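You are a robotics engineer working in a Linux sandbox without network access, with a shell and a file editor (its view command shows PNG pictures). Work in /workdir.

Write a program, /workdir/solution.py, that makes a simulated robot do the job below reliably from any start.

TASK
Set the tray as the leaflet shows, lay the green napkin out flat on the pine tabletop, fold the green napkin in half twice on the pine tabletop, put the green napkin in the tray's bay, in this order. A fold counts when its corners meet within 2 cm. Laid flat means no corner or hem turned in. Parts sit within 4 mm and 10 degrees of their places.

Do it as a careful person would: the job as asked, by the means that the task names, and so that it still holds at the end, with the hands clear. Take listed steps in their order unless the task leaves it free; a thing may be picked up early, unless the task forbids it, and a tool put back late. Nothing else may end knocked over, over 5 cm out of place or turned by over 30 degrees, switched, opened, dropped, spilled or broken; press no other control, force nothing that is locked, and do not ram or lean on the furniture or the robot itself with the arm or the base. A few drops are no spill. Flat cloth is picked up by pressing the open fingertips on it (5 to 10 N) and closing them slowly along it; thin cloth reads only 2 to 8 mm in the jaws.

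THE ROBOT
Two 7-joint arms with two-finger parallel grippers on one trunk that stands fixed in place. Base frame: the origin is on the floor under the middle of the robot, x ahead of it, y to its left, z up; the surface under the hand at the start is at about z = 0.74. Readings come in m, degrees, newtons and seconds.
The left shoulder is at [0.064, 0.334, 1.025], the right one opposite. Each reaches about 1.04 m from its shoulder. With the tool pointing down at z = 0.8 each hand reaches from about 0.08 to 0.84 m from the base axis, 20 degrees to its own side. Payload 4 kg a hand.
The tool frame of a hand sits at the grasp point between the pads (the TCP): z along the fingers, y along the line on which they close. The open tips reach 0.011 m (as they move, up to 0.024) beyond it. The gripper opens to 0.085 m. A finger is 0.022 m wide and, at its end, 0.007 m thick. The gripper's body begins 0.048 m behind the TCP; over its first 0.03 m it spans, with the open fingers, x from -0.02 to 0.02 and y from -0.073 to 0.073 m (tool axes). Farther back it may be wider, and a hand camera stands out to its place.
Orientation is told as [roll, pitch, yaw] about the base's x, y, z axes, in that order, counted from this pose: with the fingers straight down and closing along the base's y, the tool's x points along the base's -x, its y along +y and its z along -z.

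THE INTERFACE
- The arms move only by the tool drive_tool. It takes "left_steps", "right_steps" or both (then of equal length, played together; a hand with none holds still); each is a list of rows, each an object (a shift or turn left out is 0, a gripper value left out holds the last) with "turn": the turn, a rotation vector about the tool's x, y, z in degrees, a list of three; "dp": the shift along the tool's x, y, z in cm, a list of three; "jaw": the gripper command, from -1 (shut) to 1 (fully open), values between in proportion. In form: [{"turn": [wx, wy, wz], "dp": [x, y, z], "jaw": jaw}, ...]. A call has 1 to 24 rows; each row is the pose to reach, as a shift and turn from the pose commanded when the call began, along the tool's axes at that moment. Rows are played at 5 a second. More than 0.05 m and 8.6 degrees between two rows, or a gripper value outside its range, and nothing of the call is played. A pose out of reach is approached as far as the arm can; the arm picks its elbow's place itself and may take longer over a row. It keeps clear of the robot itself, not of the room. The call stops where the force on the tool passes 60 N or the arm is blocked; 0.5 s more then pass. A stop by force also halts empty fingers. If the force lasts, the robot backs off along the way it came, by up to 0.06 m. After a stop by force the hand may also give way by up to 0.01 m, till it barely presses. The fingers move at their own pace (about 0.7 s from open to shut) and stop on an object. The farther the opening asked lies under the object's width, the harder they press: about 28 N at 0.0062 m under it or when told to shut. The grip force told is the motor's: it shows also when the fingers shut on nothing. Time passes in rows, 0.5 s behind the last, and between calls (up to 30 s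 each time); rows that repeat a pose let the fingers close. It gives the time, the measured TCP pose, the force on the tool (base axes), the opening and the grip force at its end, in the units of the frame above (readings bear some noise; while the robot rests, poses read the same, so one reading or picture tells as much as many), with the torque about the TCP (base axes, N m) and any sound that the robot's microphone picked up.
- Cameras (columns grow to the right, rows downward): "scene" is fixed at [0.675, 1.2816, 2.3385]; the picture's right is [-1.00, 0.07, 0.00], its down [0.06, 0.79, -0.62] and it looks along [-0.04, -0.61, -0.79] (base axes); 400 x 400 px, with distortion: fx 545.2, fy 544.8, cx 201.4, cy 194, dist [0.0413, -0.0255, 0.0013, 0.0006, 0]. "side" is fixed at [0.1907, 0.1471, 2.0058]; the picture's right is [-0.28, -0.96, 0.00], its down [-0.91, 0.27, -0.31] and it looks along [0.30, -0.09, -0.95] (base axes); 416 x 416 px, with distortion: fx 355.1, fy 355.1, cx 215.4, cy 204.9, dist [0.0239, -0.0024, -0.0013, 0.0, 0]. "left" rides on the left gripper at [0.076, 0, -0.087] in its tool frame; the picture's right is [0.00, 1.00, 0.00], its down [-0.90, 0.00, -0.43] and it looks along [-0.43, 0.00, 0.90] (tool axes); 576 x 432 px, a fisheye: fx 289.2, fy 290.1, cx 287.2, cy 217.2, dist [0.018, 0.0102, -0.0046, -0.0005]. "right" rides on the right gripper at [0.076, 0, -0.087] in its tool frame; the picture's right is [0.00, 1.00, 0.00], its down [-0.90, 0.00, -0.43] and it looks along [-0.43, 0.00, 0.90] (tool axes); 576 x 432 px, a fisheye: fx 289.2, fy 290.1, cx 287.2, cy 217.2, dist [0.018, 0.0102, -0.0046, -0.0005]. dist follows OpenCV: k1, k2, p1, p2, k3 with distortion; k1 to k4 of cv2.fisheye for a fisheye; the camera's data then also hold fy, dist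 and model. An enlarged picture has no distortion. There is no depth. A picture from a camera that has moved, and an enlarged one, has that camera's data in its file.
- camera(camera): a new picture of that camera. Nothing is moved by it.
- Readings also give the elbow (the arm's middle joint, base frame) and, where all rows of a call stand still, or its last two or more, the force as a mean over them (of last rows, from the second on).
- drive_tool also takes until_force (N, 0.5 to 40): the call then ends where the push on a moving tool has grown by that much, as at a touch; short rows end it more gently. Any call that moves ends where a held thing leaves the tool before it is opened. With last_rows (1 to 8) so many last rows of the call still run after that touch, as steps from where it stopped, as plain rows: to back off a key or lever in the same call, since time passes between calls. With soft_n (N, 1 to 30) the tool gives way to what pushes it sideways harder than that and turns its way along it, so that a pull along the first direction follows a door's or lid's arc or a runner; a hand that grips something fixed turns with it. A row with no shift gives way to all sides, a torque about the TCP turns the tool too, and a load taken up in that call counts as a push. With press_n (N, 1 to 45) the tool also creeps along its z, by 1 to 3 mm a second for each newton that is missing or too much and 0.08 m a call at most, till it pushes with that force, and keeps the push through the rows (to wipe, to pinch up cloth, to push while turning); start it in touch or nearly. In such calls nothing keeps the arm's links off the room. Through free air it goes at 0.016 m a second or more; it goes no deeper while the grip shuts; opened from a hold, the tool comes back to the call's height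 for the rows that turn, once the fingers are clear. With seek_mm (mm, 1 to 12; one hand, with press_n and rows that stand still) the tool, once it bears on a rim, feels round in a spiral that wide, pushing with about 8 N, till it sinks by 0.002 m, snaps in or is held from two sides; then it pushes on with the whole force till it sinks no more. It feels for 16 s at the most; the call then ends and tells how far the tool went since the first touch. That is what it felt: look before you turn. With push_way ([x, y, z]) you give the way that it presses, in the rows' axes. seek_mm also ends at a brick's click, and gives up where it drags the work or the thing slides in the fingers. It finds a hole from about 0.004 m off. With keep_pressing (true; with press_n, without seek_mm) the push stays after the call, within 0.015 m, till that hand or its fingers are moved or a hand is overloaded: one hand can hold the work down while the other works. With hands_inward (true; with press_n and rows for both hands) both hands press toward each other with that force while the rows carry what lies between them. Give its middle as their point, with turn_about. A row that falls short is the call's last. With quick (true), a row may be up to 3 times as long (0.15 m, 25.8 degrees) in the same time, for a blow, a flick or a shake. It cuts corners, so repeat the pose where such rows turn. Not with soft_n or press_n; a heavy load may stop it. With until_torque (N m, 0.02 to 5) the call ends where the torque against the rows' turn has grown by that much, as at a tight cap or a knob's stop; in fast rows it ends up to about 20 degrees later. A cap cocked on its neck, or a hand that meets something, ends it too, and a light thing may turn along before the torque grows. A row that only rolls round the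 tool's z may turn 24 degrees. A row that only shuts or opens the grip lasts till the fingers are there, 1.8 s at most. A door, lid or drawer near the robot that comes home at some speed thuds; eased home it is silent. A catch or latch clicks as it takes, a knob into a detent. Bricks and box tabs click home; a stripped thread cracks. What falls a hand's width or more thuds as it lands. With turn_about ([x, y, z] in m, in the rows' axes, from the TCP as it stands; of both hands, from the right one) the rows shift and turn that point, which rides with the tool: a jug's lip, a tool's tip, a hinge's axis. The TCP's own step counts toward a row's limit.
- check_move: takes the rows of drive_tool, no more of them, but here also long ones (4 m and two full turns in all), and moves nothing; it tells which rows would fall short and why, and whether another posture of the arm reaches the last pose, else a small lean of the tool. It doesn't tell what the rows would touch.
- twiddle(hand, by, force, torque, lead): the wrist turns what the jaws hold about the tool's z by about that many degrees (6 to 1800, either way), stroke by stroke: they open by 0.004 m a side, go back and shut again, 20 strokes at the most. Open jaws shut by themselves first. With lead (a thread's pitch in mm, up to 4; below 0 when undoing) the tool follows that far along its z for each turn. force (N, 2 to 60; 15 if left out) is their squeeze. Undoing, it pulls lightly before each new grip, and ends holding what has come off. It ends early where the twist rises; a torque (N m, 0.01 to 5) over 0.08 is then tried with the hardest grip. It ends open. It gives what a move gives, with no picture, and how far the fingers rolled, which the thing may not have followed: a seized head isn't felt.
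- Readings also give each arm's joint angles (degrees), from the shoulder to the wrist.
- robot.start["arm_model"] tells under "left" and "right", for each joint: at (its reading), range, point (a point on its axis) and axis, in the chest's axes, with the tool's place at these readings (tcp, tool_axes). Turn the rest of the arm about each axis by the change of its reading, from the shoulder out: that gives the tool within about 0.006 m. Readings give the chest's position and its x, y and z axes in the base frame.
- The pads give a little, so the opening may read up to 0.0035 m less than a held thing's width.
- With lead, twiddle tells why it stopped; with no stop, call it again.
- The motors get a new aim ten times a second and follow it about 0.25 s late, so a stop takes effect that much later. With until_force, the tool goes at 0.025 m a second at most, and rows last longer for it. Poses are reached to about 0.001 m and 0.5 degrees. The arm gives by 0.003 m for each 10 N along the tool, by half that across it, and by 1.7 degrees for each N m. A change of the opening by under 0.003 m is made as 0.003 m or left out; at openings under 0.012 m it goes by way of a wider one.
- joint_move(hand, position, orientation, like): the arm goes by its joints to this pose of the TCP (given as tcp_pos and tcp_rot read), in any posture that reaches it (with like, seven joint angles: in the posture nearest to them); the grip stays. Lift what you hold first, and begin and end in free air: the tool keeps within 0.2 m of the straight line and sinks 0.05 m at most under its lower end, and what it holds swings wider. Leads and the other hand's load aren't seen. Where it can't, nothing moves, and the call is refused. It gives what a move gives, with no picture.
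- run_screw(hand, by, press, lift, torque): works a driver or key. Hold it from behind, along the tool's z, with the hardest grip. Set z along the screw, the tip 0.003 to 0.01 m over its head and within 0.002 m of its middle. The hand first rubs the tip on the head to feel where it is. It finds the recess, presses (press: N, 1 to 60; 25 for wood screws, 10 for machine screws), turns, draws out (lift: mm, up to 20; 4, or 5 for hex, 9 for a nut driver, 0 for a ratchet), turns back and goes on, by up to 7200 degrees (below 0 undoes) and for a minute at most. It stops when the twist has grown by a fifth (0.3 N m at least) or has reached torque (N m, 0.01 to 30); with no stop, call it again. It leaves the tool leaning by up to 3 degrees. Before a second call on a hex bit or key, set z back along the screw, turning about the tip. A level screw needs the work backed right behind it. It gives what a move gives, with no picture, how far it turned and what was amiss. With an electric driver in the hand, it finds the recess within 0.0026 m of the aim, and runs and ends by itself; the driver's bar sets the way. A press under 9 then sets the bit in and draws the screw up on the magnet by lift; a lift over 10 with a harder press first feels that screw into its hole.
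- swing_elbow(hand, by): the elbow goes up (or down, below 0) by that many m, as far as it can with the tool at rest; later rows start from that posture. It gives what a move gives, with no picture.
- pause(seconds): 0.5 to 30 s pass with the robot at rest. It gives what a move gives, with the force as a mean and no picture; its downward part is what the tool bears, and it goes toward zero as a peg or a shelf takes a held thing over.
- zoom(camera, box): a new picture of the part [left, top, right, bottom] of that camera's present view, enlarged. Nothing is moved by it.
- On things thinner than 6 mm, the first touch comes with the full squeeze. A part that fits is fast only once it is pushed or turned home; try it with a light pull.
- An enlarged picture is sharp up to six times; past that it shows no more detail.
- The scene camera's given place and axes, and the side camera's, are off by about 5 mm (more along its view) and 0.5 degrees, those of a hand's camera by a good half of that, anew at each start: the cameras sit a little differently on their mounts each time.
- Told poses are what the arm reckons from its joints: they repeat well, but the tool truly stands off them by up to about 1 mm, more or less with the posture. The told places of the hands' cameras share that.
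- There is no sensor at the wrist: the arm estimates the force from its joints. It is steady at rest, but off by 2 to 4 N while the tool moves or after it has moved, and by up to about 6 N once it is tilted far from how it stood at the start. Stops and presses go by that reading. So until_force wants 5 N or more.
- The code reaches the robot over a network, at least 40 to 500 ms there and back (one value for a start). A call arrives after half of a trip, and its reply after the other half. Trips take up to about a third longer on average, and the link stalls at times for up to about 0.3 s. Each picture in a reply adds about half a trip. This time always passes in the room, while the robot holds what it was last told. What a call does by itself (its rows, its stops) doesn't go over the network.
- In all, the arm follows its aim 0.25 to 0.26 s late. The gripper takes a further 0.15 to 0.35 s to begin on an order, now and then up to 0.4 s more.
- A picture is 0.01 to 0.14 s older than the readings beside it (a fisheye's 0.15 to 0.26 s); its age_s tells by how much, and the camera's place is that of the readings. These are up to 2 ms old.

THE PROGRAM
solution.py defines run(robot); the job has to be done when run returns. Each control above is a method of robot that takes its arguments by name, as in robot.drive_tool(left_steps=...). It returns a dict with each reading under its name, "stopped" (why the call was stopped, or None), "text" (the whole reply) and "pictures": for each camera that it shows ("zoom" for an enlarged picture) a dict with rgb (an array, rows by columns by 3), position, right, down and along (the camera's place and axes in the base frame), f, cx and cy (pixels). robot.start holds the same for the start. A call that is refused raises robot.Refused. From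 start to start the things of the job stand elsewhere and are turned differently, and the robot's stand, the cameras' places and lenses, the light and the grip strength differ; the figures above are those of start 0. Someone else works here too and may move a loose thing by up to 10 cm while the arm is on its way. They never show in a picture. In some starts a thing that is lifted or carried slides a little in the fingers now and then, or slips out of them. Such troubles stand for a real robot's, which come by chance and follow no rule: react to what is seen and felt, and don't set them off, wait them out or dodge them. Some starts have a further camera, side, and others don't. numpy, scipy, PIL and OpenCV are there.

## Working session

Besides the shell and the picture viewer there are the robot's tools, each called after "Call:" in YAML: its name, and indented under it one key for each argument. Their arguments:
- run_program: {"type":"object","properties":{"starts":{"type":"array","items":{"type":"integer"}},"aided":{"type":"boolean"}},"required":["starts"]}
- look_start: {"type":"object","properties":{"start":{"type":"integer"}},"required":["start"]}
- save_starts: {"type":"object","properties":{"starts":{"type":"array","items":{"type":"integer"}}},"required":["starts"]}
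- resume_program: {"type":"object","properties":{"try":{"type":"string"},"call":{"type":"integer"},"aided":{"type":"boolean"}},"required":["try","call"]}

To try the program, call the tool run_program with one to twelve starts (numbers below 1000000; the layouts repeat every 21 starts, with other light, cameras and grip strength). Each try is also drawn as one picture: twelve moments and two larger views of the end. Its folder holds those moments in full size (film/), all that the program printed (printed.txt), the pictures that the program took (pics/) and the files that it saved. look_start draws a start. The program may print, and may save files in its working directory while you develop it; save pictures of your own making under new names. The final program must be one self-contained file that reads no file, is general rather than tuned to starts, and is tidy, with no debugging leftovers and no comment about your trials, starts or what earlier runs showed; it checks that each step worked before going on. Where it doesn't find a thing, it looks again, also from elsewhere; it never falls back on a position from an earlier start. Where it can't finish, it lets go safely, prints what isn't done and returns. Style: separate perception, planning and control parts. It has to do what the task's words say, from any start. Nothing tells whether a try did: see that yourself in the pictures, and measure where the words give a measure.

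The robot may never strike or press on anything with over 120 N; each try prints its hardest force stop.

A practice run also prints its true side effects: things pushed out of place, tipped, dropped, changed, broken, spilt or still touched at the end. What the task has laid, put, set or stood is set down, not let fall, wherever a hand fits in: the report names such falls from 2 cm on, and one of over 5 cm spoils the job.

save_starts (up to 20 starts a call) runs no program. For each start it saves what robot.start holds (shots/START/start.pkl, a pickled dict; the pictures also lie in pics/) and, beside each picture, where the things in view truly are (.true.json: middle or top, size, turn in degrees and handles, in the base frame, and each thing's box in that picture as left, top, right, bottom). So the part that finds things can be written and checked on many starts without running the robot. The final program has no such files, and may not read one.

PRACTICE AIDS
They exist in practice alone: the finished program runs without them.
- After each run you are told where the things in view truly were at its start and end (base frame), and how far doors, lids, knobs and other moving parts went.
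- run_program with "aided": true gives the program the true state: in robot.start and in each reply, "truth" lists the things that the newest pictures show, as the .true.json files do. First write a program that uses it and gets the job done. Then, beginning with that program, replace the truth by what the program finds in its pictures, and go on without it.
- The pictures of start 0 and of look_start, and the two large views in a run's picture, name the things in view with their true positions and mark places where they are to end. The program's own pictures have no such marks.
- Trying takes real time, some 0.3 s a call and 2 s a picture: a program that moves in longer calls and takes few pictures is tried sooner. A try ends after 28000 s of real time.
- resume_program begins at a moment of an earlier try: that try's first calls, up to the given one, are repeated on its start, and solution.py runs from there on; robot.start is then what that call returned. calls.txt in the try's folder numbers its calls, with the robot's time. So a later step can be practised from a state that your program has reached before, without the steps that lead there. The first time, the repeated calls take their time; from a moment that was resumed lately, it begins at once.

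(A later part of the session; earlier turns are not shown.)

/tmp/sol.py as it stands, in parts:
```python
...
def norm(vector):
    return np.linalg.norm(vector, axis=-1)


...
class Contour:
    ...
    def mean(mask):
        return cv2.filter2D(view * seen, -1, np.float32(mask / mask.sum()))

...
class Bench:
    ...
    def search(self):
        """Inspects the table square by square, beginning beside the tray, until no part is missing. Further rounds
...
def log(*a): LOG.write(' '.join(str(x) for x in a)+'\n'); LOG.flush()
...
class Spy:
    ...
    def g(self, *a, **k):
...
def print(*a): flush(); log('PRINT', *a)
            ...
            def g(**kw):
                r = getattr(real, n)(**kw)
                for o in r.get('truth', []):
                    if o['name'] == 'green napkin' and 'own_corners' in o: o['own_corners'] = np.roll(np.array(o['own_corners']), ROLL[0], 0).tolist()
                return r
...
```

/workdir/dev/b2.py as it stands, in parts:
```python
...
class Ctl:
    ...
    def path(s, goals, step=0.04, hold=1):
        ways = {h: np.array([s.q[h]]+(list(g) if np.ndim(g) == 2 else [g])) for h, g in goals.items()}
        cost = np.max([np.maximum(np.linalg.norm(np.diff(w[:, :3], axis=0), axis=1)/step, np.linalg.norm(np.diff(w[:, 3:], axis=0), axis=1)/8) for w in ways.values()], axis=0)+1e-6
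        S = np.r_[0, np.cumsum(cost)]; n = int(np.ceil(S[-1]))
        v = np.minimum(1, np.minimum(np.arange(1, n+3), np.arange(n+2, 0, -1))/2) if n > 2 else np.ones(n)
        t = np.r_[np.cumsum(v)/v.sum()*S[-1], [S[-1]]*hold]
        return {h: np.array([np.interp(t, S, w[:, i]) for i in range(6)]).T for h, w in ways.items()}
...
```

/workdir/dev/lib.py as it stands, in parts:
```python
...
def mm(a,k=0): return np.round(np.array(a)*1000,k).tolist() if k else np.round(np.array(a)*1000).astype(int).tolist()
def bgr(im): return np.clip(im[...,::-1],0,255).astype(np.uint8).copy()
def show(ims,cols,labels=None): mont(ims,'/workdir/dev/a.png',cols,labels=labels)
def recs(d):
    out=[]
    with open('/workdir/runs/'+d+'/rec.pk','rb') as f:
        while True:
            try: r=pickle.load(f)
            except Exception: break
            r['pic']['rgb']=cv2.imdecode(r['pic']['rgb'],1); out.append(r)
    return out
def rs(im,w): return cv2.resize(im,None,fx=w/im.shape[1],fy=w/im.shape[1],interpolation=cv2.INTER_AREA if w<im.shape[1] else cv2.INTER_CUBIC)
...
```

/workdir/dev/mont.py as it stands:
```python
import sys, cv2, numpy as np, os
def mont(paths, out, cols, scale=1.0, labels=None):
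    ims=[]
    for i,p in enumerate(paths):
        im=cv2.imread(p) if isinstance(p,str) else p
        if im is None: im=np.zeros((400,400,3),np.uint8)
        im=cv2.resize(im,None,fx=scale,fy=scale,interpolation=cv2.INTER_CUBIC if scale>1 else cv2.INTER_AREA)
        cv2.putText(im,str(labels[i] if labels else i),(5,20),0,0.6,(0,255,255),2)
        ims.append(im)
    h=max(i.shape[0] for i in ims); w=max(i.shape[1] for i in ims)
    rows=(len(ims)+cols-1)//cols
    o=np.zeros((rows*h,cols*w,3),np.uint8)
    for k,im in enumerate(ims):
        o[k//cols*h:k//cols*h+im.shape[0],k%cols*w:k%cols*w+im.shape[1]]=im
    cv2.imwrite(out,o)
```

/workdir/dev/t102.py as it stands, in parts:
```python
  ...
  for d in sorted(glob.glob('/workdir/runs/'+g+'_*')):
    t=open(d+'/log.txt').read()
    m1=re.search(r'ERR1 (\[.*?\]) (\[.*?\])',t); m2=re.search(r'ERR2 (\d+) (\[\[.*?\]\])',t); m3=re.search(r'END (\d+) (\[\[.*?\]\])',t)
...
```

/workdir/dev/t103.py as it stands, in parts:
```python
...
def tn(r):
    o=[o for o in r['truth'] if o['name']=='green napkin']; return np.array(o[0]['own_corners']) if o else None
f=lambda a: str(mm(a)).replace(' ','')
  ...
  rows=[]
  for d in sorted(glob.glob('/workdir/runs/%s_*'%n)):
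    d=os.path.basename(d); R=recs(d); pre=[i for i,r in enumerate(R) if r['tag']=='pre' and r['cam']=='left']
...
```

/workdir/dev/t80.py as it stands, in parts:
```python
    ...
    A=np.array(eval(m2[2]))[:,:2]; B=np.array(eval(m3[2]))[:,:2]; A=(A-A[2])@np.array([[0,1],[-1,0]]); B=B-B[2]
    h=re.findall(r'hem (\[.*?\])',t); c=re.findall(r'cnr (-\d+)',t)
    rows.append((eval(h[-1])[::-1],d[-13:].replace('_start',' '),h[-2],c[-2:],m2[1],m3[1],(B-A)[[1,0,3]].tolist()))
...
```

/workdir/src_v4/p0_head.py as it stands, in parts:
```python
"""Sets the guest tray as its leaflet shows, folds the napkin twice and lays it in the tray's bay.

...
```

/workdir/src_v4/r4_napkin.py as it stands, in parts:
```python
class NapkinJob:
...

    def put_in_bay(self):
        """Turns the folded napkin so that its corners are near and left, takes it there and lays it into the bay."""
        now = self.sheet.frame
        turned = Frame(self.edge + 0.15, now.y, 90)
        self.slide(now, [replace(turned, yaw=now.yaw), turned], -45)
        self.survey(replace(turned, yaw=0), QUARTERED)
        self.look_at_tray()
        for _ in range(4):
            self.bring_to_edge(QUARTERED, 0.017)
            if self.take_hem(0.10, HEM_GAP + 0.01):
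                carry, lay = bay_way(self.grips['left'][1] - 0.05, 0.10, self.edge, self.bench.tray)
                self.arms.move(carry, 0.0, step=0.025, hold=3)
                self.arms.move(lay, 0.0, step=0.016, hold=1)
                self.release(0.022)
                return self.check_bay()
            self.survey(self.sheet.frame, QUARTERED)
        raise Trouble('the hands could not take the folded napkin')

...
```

View /workdir/dev/a.png

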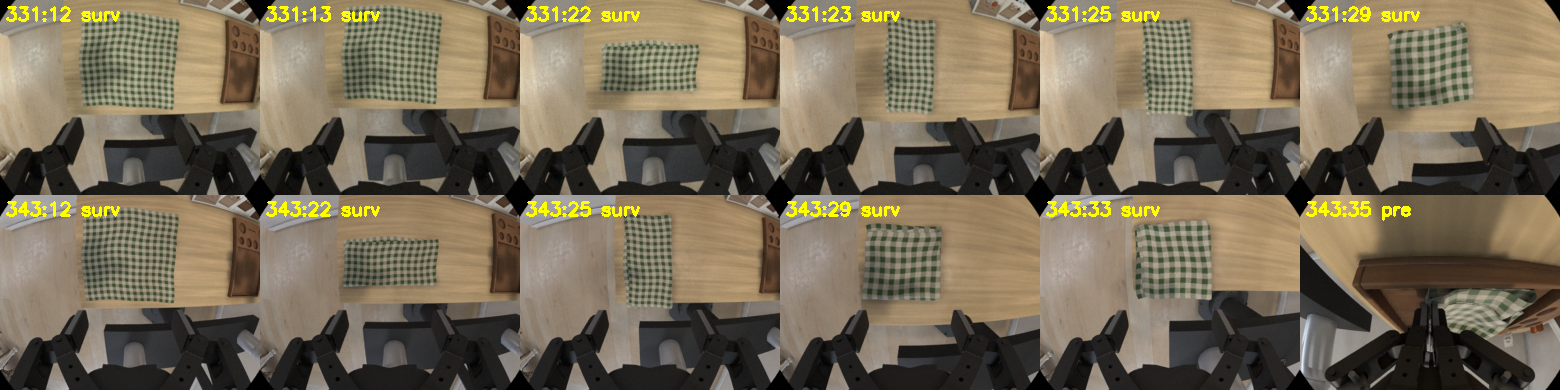

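```bash
cd /workdir/dev
cat > t104.py <<'E'
from lib import *
import re
def tn(r):
    o=[o for o in r['truth'] if o['name']=='green napkin']; return np.array(o[0]['own_corners']) if o else None
f=lambda a: str(mm(a)).replace(' ','')
rows=[]
for n in sys.argv[1:]:
  for d in sorted(glob.glob('/workdir/runs/%s_*'%n)):
    t=open(d+'/log.txt').read()
    d=os.path.basename(d); R=recs(d); pre=[i for i,r in enumerate(R) if r['tag']=='pre' and r['cam']=='left']
    if len(pre)<3: continue
    i=pre[2]; h=max(j for j in range(i) if R[j]['tag']=='hem'); H,Q=tn(R[h]),tn(R[-1])
    if H is None or Q is None: continue
    edge=[o for r in R for o in r['truth'] if o['name']=='guest tray'][0]['centre'][0]-.2245
    L=t[t.index('put_in_bay'):]; g=re.search(r'hem (\[.*?\])',L)[1]; c=re.findall(r'cnr (\S+)',L)[-1]; S=re.findall(r'\[(\d+), (\d+)\] rag',L)[0]
    ov=(edge-H[:,0])[[2,1,0,3]]; ch=np.linalg.norm((Q-Q.mean(0))-(H-H.mean(0)),axis=1).max()
    rows.append((min(ov[0],ov[3]),d[:3],d[-4:],'ov',f(ov),'z',f((H[:,2]-.74)[[2,1,0,3]]),'y',f((H[:,1]-H[:,1].max())[[2,1,0,3]]),'cnr',c,'size',S[0],g.replace(' ',''),'change',mm(ch)))
rows.sort()
for r in rows: print(*r[1:])
E
python t104.py 047 048 049 050 051 056 058
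```

```text
056 2301 ov [1,13,6,-7] z [1,-1,2,3] y [-10,-21,0,-10] cnr -9 size 183 [1.2,2.4] change 55
050 2255 ov [10,-5,12,-3] z [1,2,4,5] y [0,-2,-8,-8] cnr -13 size 180 [2.0,2.0] change 6
048 2221 ov [11,13,11,-2] z [1,2,2,3] y [-11,-18,0,-9] cnr -12 size 176 [2.9,2.0] change 2
056 2296 ov [6,-3,15,-1] z [1,8,15,14] y [0,-15,-7,-4] cnr -8 size 177 [2.9,2.0] change 7
049 2246 ov [14,7,15,1] z [1,2,4,3] y [0,-5,-3,-8] cnr -11 size 179 [2.8,2.0] change 3
048 2205 ov [5,3,14,2] z [1,2,2,4] y [-5,-12,0,-10] cnr -13 size 178 [2.9,1.9] change 6
048 2209 ov [13,13,16,2] z [1,2,1,2] y [-10,-14,0,-3] cnr -16 size 177 [2.9,1.9] change 3
049 2243 ov [13,12,15,3] z [1,2,4,4] y [0,-8,0,-5] cnr -16 size 177 [2.7,2.1] change 2
048 2213 ov [6,5,15,3] z [1,2,4,5] y [-7,-12,0,-10] cnr -11 size 176 [2.3,1.9] change 4
056 2299 ov [10,12,14,3] z [1,1,2,2] y [-6,-13,-1,0] cnr -14 size 176 [2.4,2.0] change 4
047 2165 ov [18,14,12,4] z [-3,2,3,4] y [0,-10,-7,-14] cnr -15 size 177 [2.4,2.4] change 4
048 2220 ov [14,14,15,4] z [1,3,3,3] y [-7,-14,0,-2] cnr -13 size 176 [2.8,2.0] change 2
048 2223 ov [11,13,15,4] z [1,2,4,4] y [0,-6,0,-7] cnr -18 size 176 [2.8,1.9] change 2
048 2217 ov [12,10,15,4] z [0,1,2,5] y [-13,-22,0,-12] cnr -14 size 177 [2.3,2.3] change 3
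048 2208 ov [9,8,15,5] z [1,2,3,4] y [-6,-13,0,-8] cnr -13 size 177 [2.8,1.9] change 4
049 2233 ov [7,2,14,5] z [1,2,5,4] y [0,-8,-6,-10] cnr -12 size 180 [2.4,1.9] change 5
048 2206 ov [10,12,15,5] z [1,2,3,6] y [-6,-13,0,-12] cnr -15 size 176 [2.9,1.9] change 3
048 2219 ov [5,9,15,7] z [1,2,3,4] y [-6,-14,0,-13] cnr -2 size 180 [2.3,2.3] change 6
049 2237 ov [9,2,15,5] z [1,2,5,4] y [-3,-9,0,-7] cnr -13 size 178 [2.9,2.0] change 4
056 2305 ov [12,6,15,5] z [1,2,3,4] y [-1,-6,0,-2] cnr -14 size 178 [2.8,2.0] change 5
049 2231 ov [14,11,13,6] z [0,3,25,20] y [0,-7,-37,-46] cnr -14 size 176 [2.7,2.0] change 8
051 2271 ov [14,4,15,6] z [0,2,3,3] y [-2,-10,0,0] cnr -13 size 178 [3.2,2.0] change 4
049 2242 ov [6,-2,10,7] z [1,2,3,5] y [0,-6,-3,-14] cnr -11 size 185 [2.5,1.5] change 11
051 2274 ov [8,-6,13,6] z [1,2,3,3] y [0,-3,-6,-4] cnr -13 size 182 [2.5,2.0] change 5
049 2245 ov [14,4,15,7] z [1,2,3,4] y [0,-8,-7,-9] cnr -15 size 179 [2.4,1.9] change 4
051 2272 ov [14,6,13,7] z [1,2,2,3] y [-1,-11,0,-4] cnr -14 size 178 [2.9,2.0] change 4
056 2302 ov [15,12,18,7] z [0,1,0,3] y [-9,-15,0,-8] cnr 1 size 177 [2.9,1.9] change 3
056 2306 ov [12,8,17,7] z [1,2,6,5] y [-3,-9,0,-4] cnr -16 size 181 [2.9,1.9] change 5
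058 2331 ov [14,18,1,7] z [-2,-2,3,4] y [0,0,-4,-5] cnr -15 size 179 [2.2,1.9] change 6
051 2269 ov [12,6,11,7] z [1,2,3,4] y [-1,-7,0,-4] cnr -8 size 178 [2.7,2.0] change 4
058 2345 ov [11,16,-2,7] z [0,0,3,3] y [0,-3,-2,-5] cnr -15 size 181 [2.7,2.0] change 5
047 2163 ov [8,4,15,9] z [1,2,4,4] y [0,-10,-6,-14] cnr -14 size 181 [2.4,2.4] change 4
049 2235 ov [10,3,16,8] z [1,2,3,4] y [0,-6,-2,-9] cnr -17 size 180 [3.2,2.1] change 6
050 2250 ov [11,6,9,8] z [1,2,2,13] y [0,-17,-4,-16] cnr -10 size 178 [2.0,1.5] change 11
047 2158 ov [15,8,2,8] z [-2,2,3,3] y [0,-9,0,-2] cnr -13 size 182 [2.9,2.2] change 6
048 2215 ov [11,15,15,8] z [1,2,2,4] y [-6,-13,0,-10] cnr -14 size 175 [2.4,2.9] change 3
056 2300 ov [11,6,18,8] z [0,1,4,4] y [0,-6,-1,-2] cnr -19 size 180 [3.1,1.9] change 4
047 2155 ov [18,9,9,9] z [-3,3,4,5] y [0,-8,-3,-9] cnr -18 size 181 [2.7,1.9] change 5
047 2157 ov [9,1,16,9] z [1,2,3,4] y [0,-4,-5,-6] cnr -17 size 182 [2.9,2.0] change 4
047 2160 ov [17,11,12,9] z [-3,2,4,4] y [0,-8,-7,-9] cnr -18 size 179 [2.8,2.1] change 5
050 2251 ov [14,12,16,9] z [1,2,3,4] y [0,-10,-2,-8] cnr -14 size 176 [3.2,1.9] change 4
056 2292 ov [11,8,14,9] z [1,2,3,4] y [0,-6,-3,-6] cnr -14 size 179 [2.7,2.0] change 6
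056 2294 ov [9,7,14,9] z [1,2,3,4] y [0,-11,-1,-14] cnr -15 size 179 [2.8,2.0] change 6
058 2348 ov [11,14,3,9] z [0,2,3,3] y [0,-3,-10,-12] cnr -12 size 179 [2.3,1.9] change 8
050 2242 ov [10,4,14,9] z [1,2,2,4] y [0,-5,-6,-8] cnr -15 size 181 [2.8,1.9] change 4
051 2284 ov [12,8,9,9] z [1,2,3,4] y [0,-10,-2,-6] cnr -14 size 177 [2.6,2.0] change 4
049 2239 ov [13,11,14,10] z [1,3,4,4] y [0,-8,-4,-13] cnr -11 size 180 [2.8,2.0] change 5
050 2231 ov [11,7,13,10] z [1,2,7,5] y [0,-14,-4,-14] cnr -14 size 179 [2.3,2.0] change 4
056 2304 ov [10,5,17,10] z [1,2,2,5] y [0,-8,0,-10] cnr -14 size 181 [2.9,1.9] change 5
056 2307 ov [11,9,17,10] z [1,2,2,5] y [-1,-11,0,-10] cnr -15 size 177 [2.9,1.7] change 5
047 2164 ov [13,11,14,10] z [-2,1,3,5] y [0,-15,-6,-18] cnr -14 size 178 [2.3,2.3] change 4
047 2175 ov [13,11,13,10] z [0,2,4,5] y [0,-12,-10,-17] cnr -16 size 177 [2.5,1.9] change 5
050 2261 ov [12,7,15,10] z [1,2,3,4] y [0,-10,0,-7] cnr -7 size 179 [3.2,2.1] change 3
051 2280 ov [14,11,14,10] z [-1,1,2,3] y [0,-8,-3,-7] cnr -15 size 175 [3.2,2.0] change 4
058 2340 ov [12,17,2,11] z [-2,1,3,2] y [0,-7,-2,-5] cnr -14 size 180 [2.3,2.3] change 4
051 2276 ov [16,12,14,11] z [-2,1,3,4] y [-1,-12,0,-4] cnr -18 size 176 [2.7,2.0] change 10
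047 2191 ov [16,11,14,12] z [-2,3,3,4] y [0,-8,-8,-9] cnr -10 size 178 [3.2,2.0] change 3
051 2270 ov [12,-2,14,14] z [1,2,1,3] y [0,-4,-2,-3] cnr -7 size 182 [2.4,2.0] change 5
049 2232 ov [15,8,17,12] z [-2,2,3,4] y [0,-7,-3,-5] cnr -19 size 179 [3.1,2.3] change 5
050 2228 ov [13,8,18,13] z [0,1,2,4] y [0,-8,-2,-10] cnr -9 size 181 [2.8,2.0] change 4
050 2247 ov [13,18,17,17] z [0,0,4,5] y [0,-14,-3,-15] cnr -17 size 178 [2.8,2.3] change 4
050 2248 ov [13,10,19,15] z [-2,1,-1,3] y [0,-10,-2,-13] cnr -10 size 182 [2.9,2.9] change 3
047 2170 ov [14,1,6,15] z [0,8,13,14] y [0,-17,-9,-12] cnr -6 size 182 [2.4,1.9] change 6
048 2212 ov [15,16,20,14] z [-2,0,0,3] y [-7,-14,0,-4] cnr -15 size 177 [2.8,2.0] change 4
051 2275 ov [16,14,7,14] z [-2,2,2,4] y [-1,-10,0,-4] cnr -15 size 181 [2.7,2.0] change 6
047 2171 ov [19,19,22,14] z [-4,-1,1,2] y [-4,-10,0,-12] cnr -22 size 175 [3.1,3.1] change 3
058 2343 ov [16,20,4,14] z [-4,-1,3,2] y [0,-1,-15,-20] cnr -15 size 178 [2.1,2.5] change 33
047 2156 ov [18,8,14,15] z [-3,1,2,3] y [0,-8,-8,-13] cnr -19 size 182 [2.7,2.3] change 5
050 2238 ov [16,9,19,16] z [-3,1,3,4] y [0,-6,-6,-6] cnr -18 size 179 [3.2,2.0] change 6
056 2298 ov [21,21,23,17] z [-5,-4,0,1] y [0,-9,-1,-7] cnr -24 size 176 [2.8,2.8] change 3
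051 2282 ov [19,10,22,17] z [-3,1,0,2] y [0,-6,-5,-7] cnr -22 size 179 [3.2,2.4] change 4
```

```bash
cd /workdir/dev; python - <<'E'
from lib import *
def tn(r):
    o=[o for o in r['truth'] if o['name']=='green napkin']; return np.array(o[0]['own_corners']) if o else None
for d in ('056_start2301','058_start2343','051_start2280','050_start2238','056_start2299','056_start2305','058_start2345'):
    R=recs(d); pre=[i for i,r in enumerate(R) if r['tag']=='pre' and r['cam']=='left']; i=pre[2]
    C=[l.split() for l in open('/workdir/runs/'+d+'/calls.txt')]; T={int(c[0]):(float(c[1]),c[3][:2]) for c in C if c[0].isdigit()}
    a,b=R[i-1]['n'],R[i]['n']
    print(d,[(T[k+1][1],round(T[k+1][0]-T[k][0],1)) for k in range(a,b)])
    for j in (i-1,i):
        st=R[j]['st']; print('   ',mm(tn(R[j])-[0,0,.74]),np.round(st['left_joint angles']).astype(int).tolist(),np.round(st['right_joint angles']).astype(int).tolist(),st['left_finger_gap'],st['right_finger_gap'],mm(st['left_tcp_pos']))
E
grep -h "stop" ../runs/058_start2343/log.txt; ls ../runs/058_start2343/film; python - <<'E'
import sys; sys.path.insert(0,'/workdir/dev')
from lib import *
ims=[];lab=[]
for d in ('058_start2343','056_start2301'):
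    R=recs(d); pre=[i for i,r in enumerate(R) if r['tag']=='pre' and r['cam']=='left']; i=pre[2]
    for j in (i-2,i-1,i,i+1): ims.append(rs(bgr(R[j]['pic']['rgb']),390)); lab.append(d[-4:]+' '+R[j]['tag'])
show(ims,4,lab)
E
```

```text
056_start2301 [('dr', 2.1), ('dr', 2.0), ('dr', 0.7), ('dr', 1.7), ('dr', 5.5), ('dr', 5.1), ('dr', 4.0), ('ca', 0.1)]
    [[264, 495, 2], [257, 474, -1], [269, 485, 1], [277, 485, 3]] [-57, 61, 37, 121, -54, 76, 110] [81, 59, -5, 97, -42, -32, -65] 0.0504 0.0504 [227, 491, 756]
    [[375, -149, 28], [366, -169, 15], [381, -195, 9], [453, -199, 15]] [66, 50, 35, 112, -102, 51, -48] [-4, 44, 26, 128, -65, 58, -5] 0.0012 0.0029 [375, -146, 784]
058_start2343 [('dr', 2.1), ('dr', 2.3), ('dr', 0.9), ('dr', 1.8), ('dr', 4.1), ('dr', 3.9), ('dr', 4.0), ('dr', 4.1), ('ca', 0.2)]
    [[266, 524, 3], [250, 538, -1], [254, 539, -4], [256, 519, 2]] [-71, 57, 18, 112, -42, 69, 94] [83, 62, -4, 87, -53, -27, -54] 0.0503 0.05 [225, 538, 757]
    [[407, -170, 11], [375, -158, 40], [374, -158, 37], [395, -169, 15]] [49, 46, 8, 111, -99, 32, -42] [1, 45, 33, 128, -67, 62, -2] 0.0021 0.0025 [374, -147, 784]
051_start2280 [('dr', 2.3), ('dr', 2.2), ('dr', 1.1), ('dr', 1.8), ('dr', 5.8), ('dr', 5.4), ('dr', 4.5), ('ca', 0.3)]
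    [[256, 505, 2], [259, 500, 1], [256, 508, -1], [260, 501, 3]] [-61, 60, 34, 121, -54, 75, 108] [84, 60, -3, 93, -54, -31, -59] 0.0503 0.0503 [224, 504, 756]
    [[375, -150, 40], [375, -155, 36], [374, -152, 40], [376, -152, 36]] [65, 49, 33, 112, -102, 49, -47] [0, 45, 32, 128, -67, 62, -2] 0.0027 0.002 [375, -148, 786]
050_start2238 [('dr', 2.1), ('dr', 2.0), ('dr', 0.8), ('dr', 1.7), ('dr', 5.5), ('dr', 5.3), ('dr', 4.0), ('ca', 0.2)]
    [[251, 500, 3], [261, 500, 1], [254, 506, -3], [254, 500, 4]] [-60, 60, 35, 122, -55, 75, 109] [84, 60, -4, 94, -53, -31, -59] 0.0504 0.05 [226, 500, 755]
    [[377, -155, 44], [377, -152, 34], [376, -152, 41], [378, -154, 42]] [66, 50, 35, 112, -102, 50, -48] [-2, 45, 29, 128, -66, 60, -3] 0.0032 0.002 [377, -147, 786]
056_start2299 [('dr', 2.4), ('dr', 2.5), ('dr', 1.0), ('dr', 1.8), ('dr', 4.9), ('dr', 4.7), ('dr', 4.3), ('ca', 0.4)]
    [[256, 498, 2], [258, 486, 1], [260, 493, 1], [267, 499, 2]] [-57, 61, 36, 121, -53, 76, 109] [82, 59, -4, 96, -44, -30, -64] 0.0504 0.0504 [226, 497, 756]
    [[376, 50, 38], [376, 39, 34], [376, 45, 34], [377, 56, 32]] [47, 49, 44, 131, -96, 67, -18] [22, 42, 14, 131, -92, 46, -14] 0.0024 0.002 [376, 52, 786]
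056_start2305 [('dr', 1.9), ('dr', 2.0), ('dr', 0.8), ('dr', 1.5), ('dr', 4.9), ('dr', 4.6), ('dr', 3.9), ('ca', 0.1)]
    [[255, 510, 3], [264, 504, 2], [258, 509, 1], [265, 508, 4]] [-58, 61, 37, 119, -53, 77, 109] [81, 59, -5, 94, -45, -30, -62] 0.05 0.0504 [224, 507, 755]
    [[375, 4, 43], [375, 1, 33], [375, 1, 40], [376, 7, 35]] [52, 47, 39, 128, -98, 61, -25] [18, 42, 20, 133, -86, 51, -10] 0.0032 0.002 [376, 2, 788]
058_start2345 [('dr', 2.0), ('dr', 2.1), ('dr', 0.9), ('dr', 1.6), ('dr', 5.5), ('dr', 4.9), ('dr', 4.0), ('ca', 0.2)]
    [[372, 489, 3], [354, 488, 0], [359, 491, 0], [363, 486, 3]] [-59, 56, 18, 124, -64, 64, 96] [75, 60, -4, 90, -53, -29, -56] 0.0504 0.05 [322, 487, 756]
    [[477, -44, 24], [476, -47, 40], [476, -49, 37], [477, -47, 32]] [35, 48, 16, 105, -82, 45, -45] [10, 46, 22, 114, -71, 57, -24] 0.0032 0.002 [476, -48, 786]
  stop 48  stopped in row 2 (right hand): the held thing left the tool; the comma
00_0s.png
01_28s.png
02_50s.png
03_77s.png
04_98s.png
05_127s.png
06_153s.png
07_193s.png
08_244s.png
09_309s.png
10_362s.png
11_435s.png
```

View /workdir/dev/a.png

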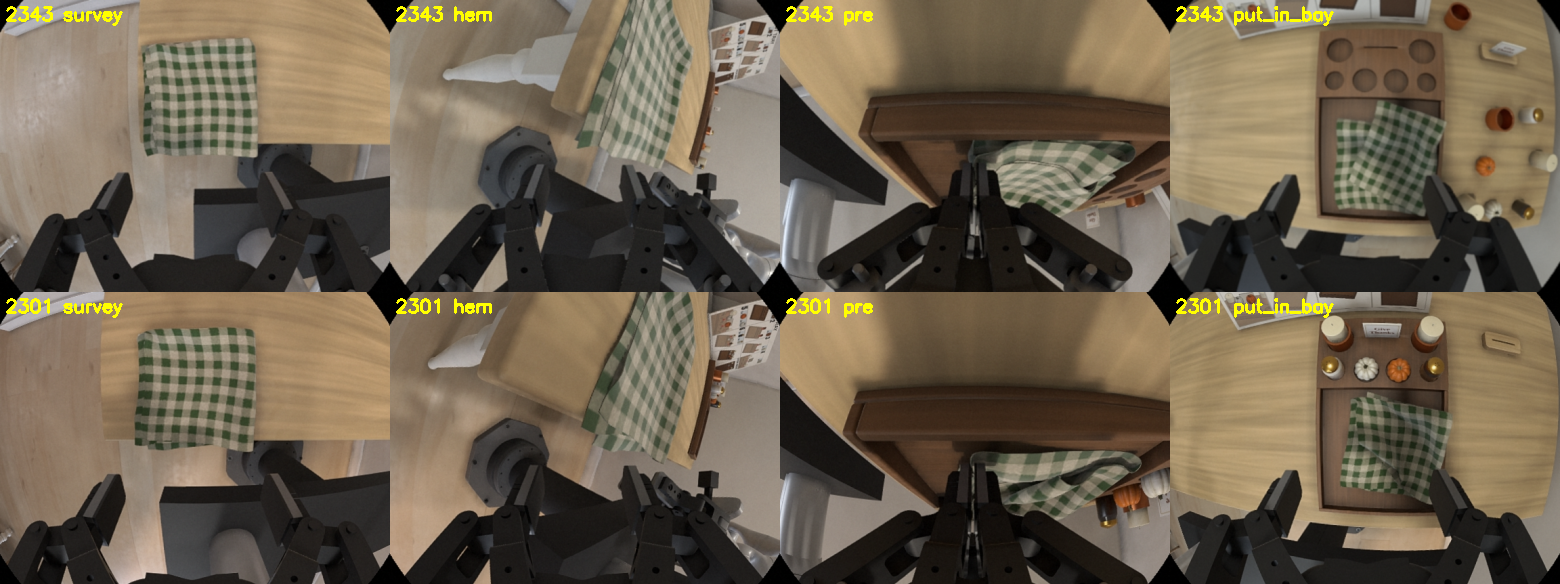

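```bash
cd /workdir; cat src/q3_folds.py; cat src/r4_napkin.py
```

```text
# The napkin is moved about under pressing fingertips. To be lifted, its near hem is slid just over the table's
# edge, where the fingers take it by its faces; they then turn it upright and lay it over.

PAIR_GAP, SINGLE_GAP, HEM_GAP = 0.06, 0.075, 0.04
SIDE = {'left': 1, 'right': -1}
HEM_INSET = 0.02


def press_pose(point, heading, gap, lean=(0.0, 0.0)):
    """The pose that has the open fingertips just touching the napkin."""
    q = tips_at(np.r_[point[:2], NAPKIN_Z], heading, lean, gap)
    return shifted(q, abs(tool_axes(q)[2]) @ [0.009, 0.005, 0] * UP)


def pair_poses(frame, spot, spacing, tilt, swing):
    """Both hands on the napkin, to the left and right of a spot on it. The right wrist leans toward its shoulder."""
    stances = {'left': (frame.yaw + 90, 5), 'right': (frame.yaw - 90 - swing, tilt)}
    return {hand: press_pose(frame.point(np.add(spot, (0, SIDE[hand] * spacing / 2)), 0), heading, PAIR_GAP, lean * unit(heading))
            for hand, (heading, lean) in stances.items()}


def plan_drag(frames, ahead, solids):
    """Poses in which both hands take the open napkin through some places, pressing as far apart as there is room for."""
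    outline = hand_points(PAIR_GAP)
    best, least = None, np.inf
    for back, narrower, tilt, swing in product((0, 0.03, 0.06, 0.10), (0, 0.04, 0.08), (20, 27, 33), (0, 30)):
        cost = 6 * (back + narrower) + (tilt + swing) / 200
        if cost < least:
            way = [pair_poses(frame, (ahead - back, narrower / 2), 0.24 - narrower, tilt, swing) for frame in frames]
            strain = max(arm_strain(hand, shifted(q, rise * UP)) for pair in way for hand, q in pair.items() for rise in (0, 0.05))
            room = min(clearance('right', pair['right'], outline, solids) for pair in way)
            cost += strain / 4 + 10 * max(0, strain - 0.9) + 200 * max(0, 0.008 - room)
            if cost < least:
                best, least = way, cost
    return best


def hem_grips(corners, near_edge, spacing=None):
    """Where the fingertips take the hem: one hand by each corner, or both by the left one, where the layers lie higher."""
    left = np.array([near_edge - 0.0025, corners['left'][1] - HEM_INSET, TABLE_Z])
    if spacing is None:
        return {'left': left, 'right': np.array([left[0], corners['right'][1] + HEM_INSET, TABLE_Z])}
    return {'left': left + 0.0005 * UP, 'right': left + [0, -spacing, 0.004]}


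def taut_spacing(grips):
    """How far apart the hands hold the open napkin's hem: straight even if it lay in ripples, but not so taut that it slides."""
    return max(grips['left'][1] - grips['right'][1] + 0.002, OPEN[1] - 2 * HEM_INSET)


def hem_pose(hand, point, near_edge, turned=0.0, gap=0.0):
    """The pose that has the fingertips on the hem: across it as it lies (turned = 0), or holding it upright (1)."""
    side, slant = SIDE[hand], (60 if near_edge < 0.29 else 50)
    lying = np.r_[side * (90 - slant), 50 * unit(180 - side * slant)[:2]]
    angles = lying + turned * (np.array([side * 90, 0, side * 37]) - lying)
    return tips_at(point, angles[0], angles[1:], gap)


def hem_approach(grips, near_edge):
    """Poses that bring the hands from above to just short of their grips, and last the poses at the grips."""
    wider = max(0, 0.21 - norm(grips['left'] - grips['right']))
    return [{hand: hem_pose(hand, grip + [-back, -aside * (hand == 'right'), rise], near_edge, gap=0.02) for hand, grip in grips.items()}
            for back, aside, rise in ((0.01, wider, 0.16), (0.02, 0, 0.05), (0.032, 0, 0), (0, 0, 0))]


def hem_poses(point, spacing, near_edge, turned=1.0, skew=0.0):
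    """Both hands holding the hem, to the left and right of a point."""
    return {hand: hem_pose(hand, point + side * np.array([skew, spacing / 2, 0]), near_edge, turned) for hand, side in SIDE.items()}


def fold_arc(y, spacing, near_edge):
    """Poses that lift the hem until it is turned over and bring it most of the way to the far hem."""
    return [hem_poses(np.array([near_edge + ahead, y, NAPKIN_Z + rise]), spacing, near_edge, turned) for ahead, rise, turned in (
        (0, 0.025, 0), (0.01, 0.10, 0.4), (0.02, 0.19, 0.7), (0.04, 0.18, 0.85), (0.08, 0.13, 1), (0.15, 0.075, 1), (0.18, 0.045, 1))]


def mirrored(grip, held_corner, lower_corner):
    """Where a point near a held corner belongs once the fold is made."""
    return lower_corner + (grip - held_corner) * [-1, 1, 0]


def first_landing(targets, y, spacing, near_edge):
    """Where the hands, whose middle is at y, let go of the first fold, given where their grips belong. The hem falls forward
    as it is released. If the napkin lies out of square, that is shared between an offset and a slant of the hem."""
    middle, skew = (targets['left'] + targets['right']) / 2, (targets['left'] - targets['right'])[0] / 2
    share = -0.38 * (middle[1] - y + skew)
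    return hem_poses(np.r_[middle[:2] + [-0.017, share], TABLE_Z + 0.013], spacing, near_edge, skew=skew + share)


def second_landing(targets, _, spacing, near_edge):
    """The same for the second fold, where all corners lie by the left hand."""
    return hem_poses(np.r_[targets['left'][:2] + [-0.017, 0.0055 - spacing / 2], TABLE_Z + 0.017], spacing, near_edge)


def way_off_hem(q, sweep):
    """Poses that draw the open fingers off the hem. On the way they swing ahead from the wrist, to lay it over if it stays standing."""
    swung = q + [sweep, 0, 0, 0, -np.degrees(sweep / HAND_LENGTH), 0]
    return [shifted(at, -back * tool_axes(at)[:, 2]) for at, back in ((q, 0.008), (swung, 0.010), (swung, 0.036))]


def straight_wrist(hand, point, heading):
    """The pose that has the fingertips at a point and the hand in line with the forearm."""
    home, lower = SHOULDER[hand] - point, FOREARM + HAND_LENGTH + tip_length(0)
    rise = np.arcsin(home[2] / norm(home)) + np.arccos((home @ home + lower ** 2 - UPPER_ARM ** 2) / (2 * norm(home) * lower))
    return tips_at(point, heading, (90 - np.degrees(rise)) * unit(bearing(home)))


def bay_way(y, spacing, near_edge, tray):
    """Poses that carry the folded napkin, hanging, over the far side of the bay, and poses that lay it down from there.
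    The right wrist passes through straight as it rises; passing beside that, it would be wound half a turn."""
    def over_bay(ahead, rise):
        return hem_poses(tray.point(BAY_CENTRE + [ahead, 0.009], TABLE_Z + rise), spacing, near_edge)

    lift = [hem_poses(np.array([near_edge + ahead, y, TABLE_Z + rise]), spacing, near_edge, turned)
            for ahead, rise, turned in ((0, 0.028, 0), (0.04, 0.10, 0.4), (0.16, 0.21, 1))]
    lift[1]['right'] = straight_wrist('right', np.array([near_edge + 0.04, y - spacing / 2, TABLE_Z + 0.10]), lift[1]['right'][3])
    carry = [over_bay(0.015, 0.21), over_bay(0.098, 0.21), over_bay(0.098, 0.175)]
    return lift + carry, [over_bay(0.098 - 0.156 * k, 0.165 - 0.141 * k ** 1.25) for k in np.linspace(0, 1, 9)]


class NapkinJob:
    """Lays the napkin flat, folds it twice and puts it into the bay."""

    def __init__(self, bench):
        self.bench, self.arms = bench, bench.arms
        self.sheet = self.corners = self.grips = None

    @property
    def edge(self):
        return self.bench.near_edge

    def lay_flat(self):
        """Draws the napkin square onto a free part of the table, until all of it lies there flat.
        Cloth wrinkles ahead of the hands and is drawn smooth behind them, so they press near the hem that leads."""
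        tray = self.bench.tray
        y = max(0.35 if self.edge < 0.34 else 0.30, tray.y + 0.42)
        self.survey(self.sheet.frame if self.sheet else Frame(self.edge + 0.19, tray.y + 0.36, 0), OPEN)
        for _ in range(6):
            now = self.sheet.frame
            on_table = self.sheet.outline[:, 0].min() > self.edge + 0.003
            if on_table and self.sheet.is_flat(OPEN) and abs(now.yaw) < 3 and abs(now.y - y) < 0.02:
                return
            forward = not on_table or now.x < self.edge + 0.2
            goal = Frame(self.edge + (0.21 if forward else 0.185), y, 0)
            clear = Frame(max(now.x, goal.x), now.y + np.clip(goal.y - now.y, -0.02, 0.06), now.yaw)
            self.drag([now, clear, goal], np.clip(3 * (goal.x - now.x), -0.08, 0.08))
            self.survey(goal, OPEN)
        raise Trouble('the napkin does not lie flat')

    def first_fold(self):
        for _ in range(4):
            self.bring_to_edge(OPEN, 0.0135)
            if self.take_hem(None, HEM_GAP) and self.fold(taut_spacing(self.grips), first_landing):
                return self.check_fold(HALVED[::-1])
            self.lay_flat()
        raise Trouble('the hands could not keep hold of the hem')

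    def second_fold(self):
        """Turns the halved napkin so that its open side is on the left, and folds its near end over."""
        edge, now = self.edge, self.sheet.frame
        y = np.interp(edge, [0.27, 0.42], [0.42, 0.35])
        pivot = max(y - 0.08, self.bench.tray.y + 0.325)
        self.slide(now, [Frame(edge + 0.17, pivot, now.yaw), Frame(edge + 0.21, pivot, 30), Frame(edge + 0.22, pivot + 0.01, 60),
                         Frame(edge + 0.22, pivot + 0.025, 90), Frame(edge + 0.21, y, 90)], -90)
        self.survey(Frame(edge + 0.21, y, 0), HALVED)
        for _ in range(4):
            self.bring_to_edge(HALVED, 0.0165)
            if self.take_hem(0.125, HEM_GAP) and self.fold(0.127, second_landing):
                return self.check_fold(QUARTERED)
            self.survey(self.sheet.frame, HALVED)
        raise Trouble('the hands could not keep hold of the hem')

    def put_in_bay(self):
        """Turns the folded napkin so that its corners are near and left, takes it there and lays it into the bay."""
        now = self.sheet.frame
        turned = Frame(self.edge + 0.15, now.y, 90)
        self.slide(now, [replace(turned, yaw=now.yaw), turned], -45)
        self.survey(replace(turned, yaw=0), QUARTERED)
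        self.look_at_tray()
        for _ in range(4):
            self.bring_to_edge(QUARTERED, 0.017)
            if self.take_hem(0.10, HEM_GAP + 0.01):
                carry, lay = bay_way(self.grips['left'][1] - 0.05, 0.10, self.edge, self.bench.tray)
                self.arms.move(carry, 0.0, step=0.025, hold=3)
                self.arms.move(lay, 0.0, step=0.016, hold=1)
                self.release(0.022)
                return self.check_bay()
            self.survey(self.sheet.frame, QUARTERED)
        raise Trouble('the hands could not take the folded napkin')

    def stand_by(self):
        """Takes the right hand out of the left one's way."""
        now, aside = self.arms.pose('right'), pose([self.edge + 0.15, -0.10, 0.97], -60, (0, -15))
        if norm((now - aside)[:3]) > 0.01:
            if now[2] < 0.9:
                self.arms.shift(['right'], (0.92 - now[2]) * UP)
            self.arms.reseat('right', aside)
            self.arms.wait(['right'], 1, FULL_GAP)

    def survey(self, guess, size):
        """Looks at the napkin from above, again from elsewhere if it is not where or what it should be."""
        self.stand_by()
        self.sheet, height = None, 0.12 + max(size)
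        for turn in (0, 90, -90, 0):
            middle = guess.point((0, 0), NAPKIN_Z)
            self.bench.view('left', guess.point(box(size / 2 + 0.01, [0]), TABLE_Z), height)
            sheet = find_napkin(self.arms.look('left'), middle, max(size) / 2 + 0.18, self.edge)
            if sheet and abs(2 * sheet.half - size).max() < 0.035 and norm(sheet.middle - middle) < 0.06:
                self.sheet = sheet
                return
            guess = sheet.frame if sheet else Frame(*(middle + 0.2 * unit(turn))[:2], 0)
            height += 0.03
        raise Trouble('the napkin does not show in the shape that it should have')

    def press_along(self, way, gap):
        """Presses the open fingertips on the napkin at the first poses and takes it along through the others."""
        def raised(rise):
            return {hand: shifted(q, rise * UP) for hand, q in way[0].items()}

        arms = self.arms
        arms.move([raised(0.12), raised(0.05), raised(0.002)], gap)
        arms.wait(way[0], 3, press_n=6)
        level = [{hand: shifted(q, (arms.pose(hand) - q)[2] * UP) for hand, q in poses.items()} for poses in way[1:]]
        arms.move(level, gap, step=0.018, press_n=6)
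        arms.shift(way[0], 0.05 * UP, gap=gap)

    def drag(self, frames, ahead):
        """Takes the open napkin through some places under both hands."""
        self.press_along(plan_drag(frames, ahead, self.bench.solids()), PAIR_GAP)

    def slide(self, start, frames, heading, spot=(0, 0)):
        """Takes the folded napkin through some places under the left hand."""
        self.press_along([{'left': press_pose(frame.point(spot, 0), frame.yaw + heading, SINGLE_GAP)} for frame in [start] + frames], SINGLE_GAP)

    def bring_to_edge(self, size, overhang):
        """Slides the napkin until its near hem stands over the table's edge."""
        for leeway in (0.004, 0.004, 0.004, 0.005, 0.006, 0.007):
            left, right = (self.sheet.corner(-1, side) for side in (1, -1))
            excess = self.edge - overhang - np.array([left[0], right[0]])
            if abs(excess[0]) < leeway and abs(excess[1]) < leeway + 0.003 * (size is not OPEN):
                return
            hem = Frame(*(left + right)[:2] / 2, bearing(left - right) - 90)
            goal = Frame(self.edge - overhang, hem.y, 0)
            if size is OPEN:
                self.drag([hem, goal], 0.13)
            else:
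                self.slide(hem, [replace(hem, yaw=0), goal], 0, (min(0.11, size[0] * 0.45), 0))
            self.survey(replace(goal, x=goal.x + size[0] / 2), size)
        raise Trouble("the napkin could not be brought to the table's edge")

    def holds(self):
        return all(self.arms.grips(hand) and self.arms.gap(hand) > 0.0005 for hand in HANDS)

    def take_hem(self, spacing, gap):
        """Shuts both hands on the hem where it stands over the edge. They back off again if a close look does not show
        its corners there, or if either hand misses it."""
        arms = self.arms
        expected = {hand: self.sheet.corner(-1, SIDE[hand]) for hand in (HANDS[:1] if spacing else HANDS)}
        approach = hem_approach(hem_grips(expected, self.edge, spacing), self.edge)[:-1]
        arms.move({'left': approach[0]['left']}, gap)
        arms.reseat('right', approach[0]['right'])
        arms.move(approach[1:], gap, step=0.03, hold=1)
        self.corners = {hand: self.close_look(hand, corner, -1, 0.022) for hand, corner in expected.items()}
        if all(corner is not None for corner in self.corners.values()):
            self.grips = hem_grips(self.corners, self.edge, spacing)
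            arms.move(hem_approach(self.grips, self.edge)[-2:], gap, step=0.012, hold=1)
            arms.raise_elbow('right', 0.15)
            arms.shut(HANDS)
            arms.shift(HANDS, [-0.004, 0, 0], gap=0.0)
            if self.holds():
                arms.shift(HANDS, 0.010 * UP, gap=0.0, step=0.005)
                return True
        self.back_off(approach, gap)
        return False

    def back_off(self, approach, gap):
        self.arms.wait(HANDS, 3, gap)
        self.arms.move(approach[::-1], gap, step=0.025)

    def close_look(self, hand, guess, ahead, leeway):
        """The napkin's near or far corner on a hand's side, as that hand's camera shows it close to a guess; or None."""
        sheet = find_napkin(self.arms.look(hand), np.r_[guess[:2], NAPKIN_Z], 0.09, self.edge)
        if sheet and abs(sheet.frame.yaw) < 15 and norm((sheet.corner(ahead, SIDE[hand]) - guess)[:2]) < leeway:
            return sheet.corner(ahead, SIDE[hand])
        return None

    def fold(self, spacing, landing):
        """Lays the held hem over onto the far one, with the hands that far apart; tells whether they had hold of it all
        the way. They come down steeply at the end, or the upper layer would push the lower one along."""
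        grips = self.grips
        y = (grips['left'][1] + grips['right'][1]) / 2
        arc = fold_arc(y, spacing, self.edge)
        self.arms.move(arc, 0.0, step=0.02, hold=1)
        if not self.holds():
            self.arms.move(arc[-2::-1], 0.0, step=0.02)
            self.back_off(hem_approach(grips, self.edge)[:-1], HEM_GAP)
            return False
        targets = {hand: mirrored(grips[hand], corner, self.far_corner(hand, corner[1])) for hand, corner in self.corners.items()}
        goals = landing(targets, y, spacing, self.edge)
        for offset in ([-0.004, 0, 0.015], np.zeros(3)):
            self.arms.move({hand: shifted(q, offset) for hand, q in goals.items()}, 0.0, step=0.01, hold=1)
        self.release(0.018, 0.025)
        return True

    def far_corner(self, hand, y):
        for _ in range(3):
            corner = self.close_look(hand, np.array([self.edge + 0.245, y, NAPKIN_Z]), 1, 0.05)
            if corner is not None:
                return corner
            self.arms.shift(HANDS, [-0.015, 0, 0.01], gap=0.0, step=0.01, hold=1)
        raise Trouble("the napkin's far corner does not show")

    def release(self, gap, sweep=0.0):
        """Opens the fingers a little and takes them off the hem."""
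        arms = self.arms
        arms.wait(HANDS, 4, gap)
        arms.move({hand: way_off_hem(arms.pose(hand), sweep) for hand in HANDS}, gap, step=0.008)
        arms.shift(HANDS, [-0.02, 0, 0.08], gap=gap, hold=1)

    def check_fold(self, size):
        self.survey(Frame(self.edge + 0.16, self.sheet.frame.y, 0), size)
        if self.sheet.mismatch(size) > 0.025:
            raise Trouble("the napkin's corners do not meet")

    def look_at_tray(self):
        self.bench.view('right', self.bench.tray.point(box(TRAY_HALF, [0]), TRAY_TOP), 0.33)
        picture = self.arms.look('right')
        if not self.bench.check_tray(picture, BAY_CENTRE):
            picture = self.bench.locate_tray()
        self.stand_by()
        return picture

    def check_bay(self):
        self.arms.shift(HANDS, 0.06 * UP)
        self.arms.move({'left': REST['left']}, FULL_GAP)
        self.stand_by()
        picture, tray = self.look_at_tray(), self.bench.tray
        self.sheet = find_napkin(picture, tray.point(BAY_CENTRE, BAY_Z + 0.008), 0.2, 9)
        if not self.sheet or (abs(tray.local(self.sheet.outline) - BAY_CENTRE) > BAY_HALF + 0.005).any():
            raise Trouble('the napkin does not lie within the bay')
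```

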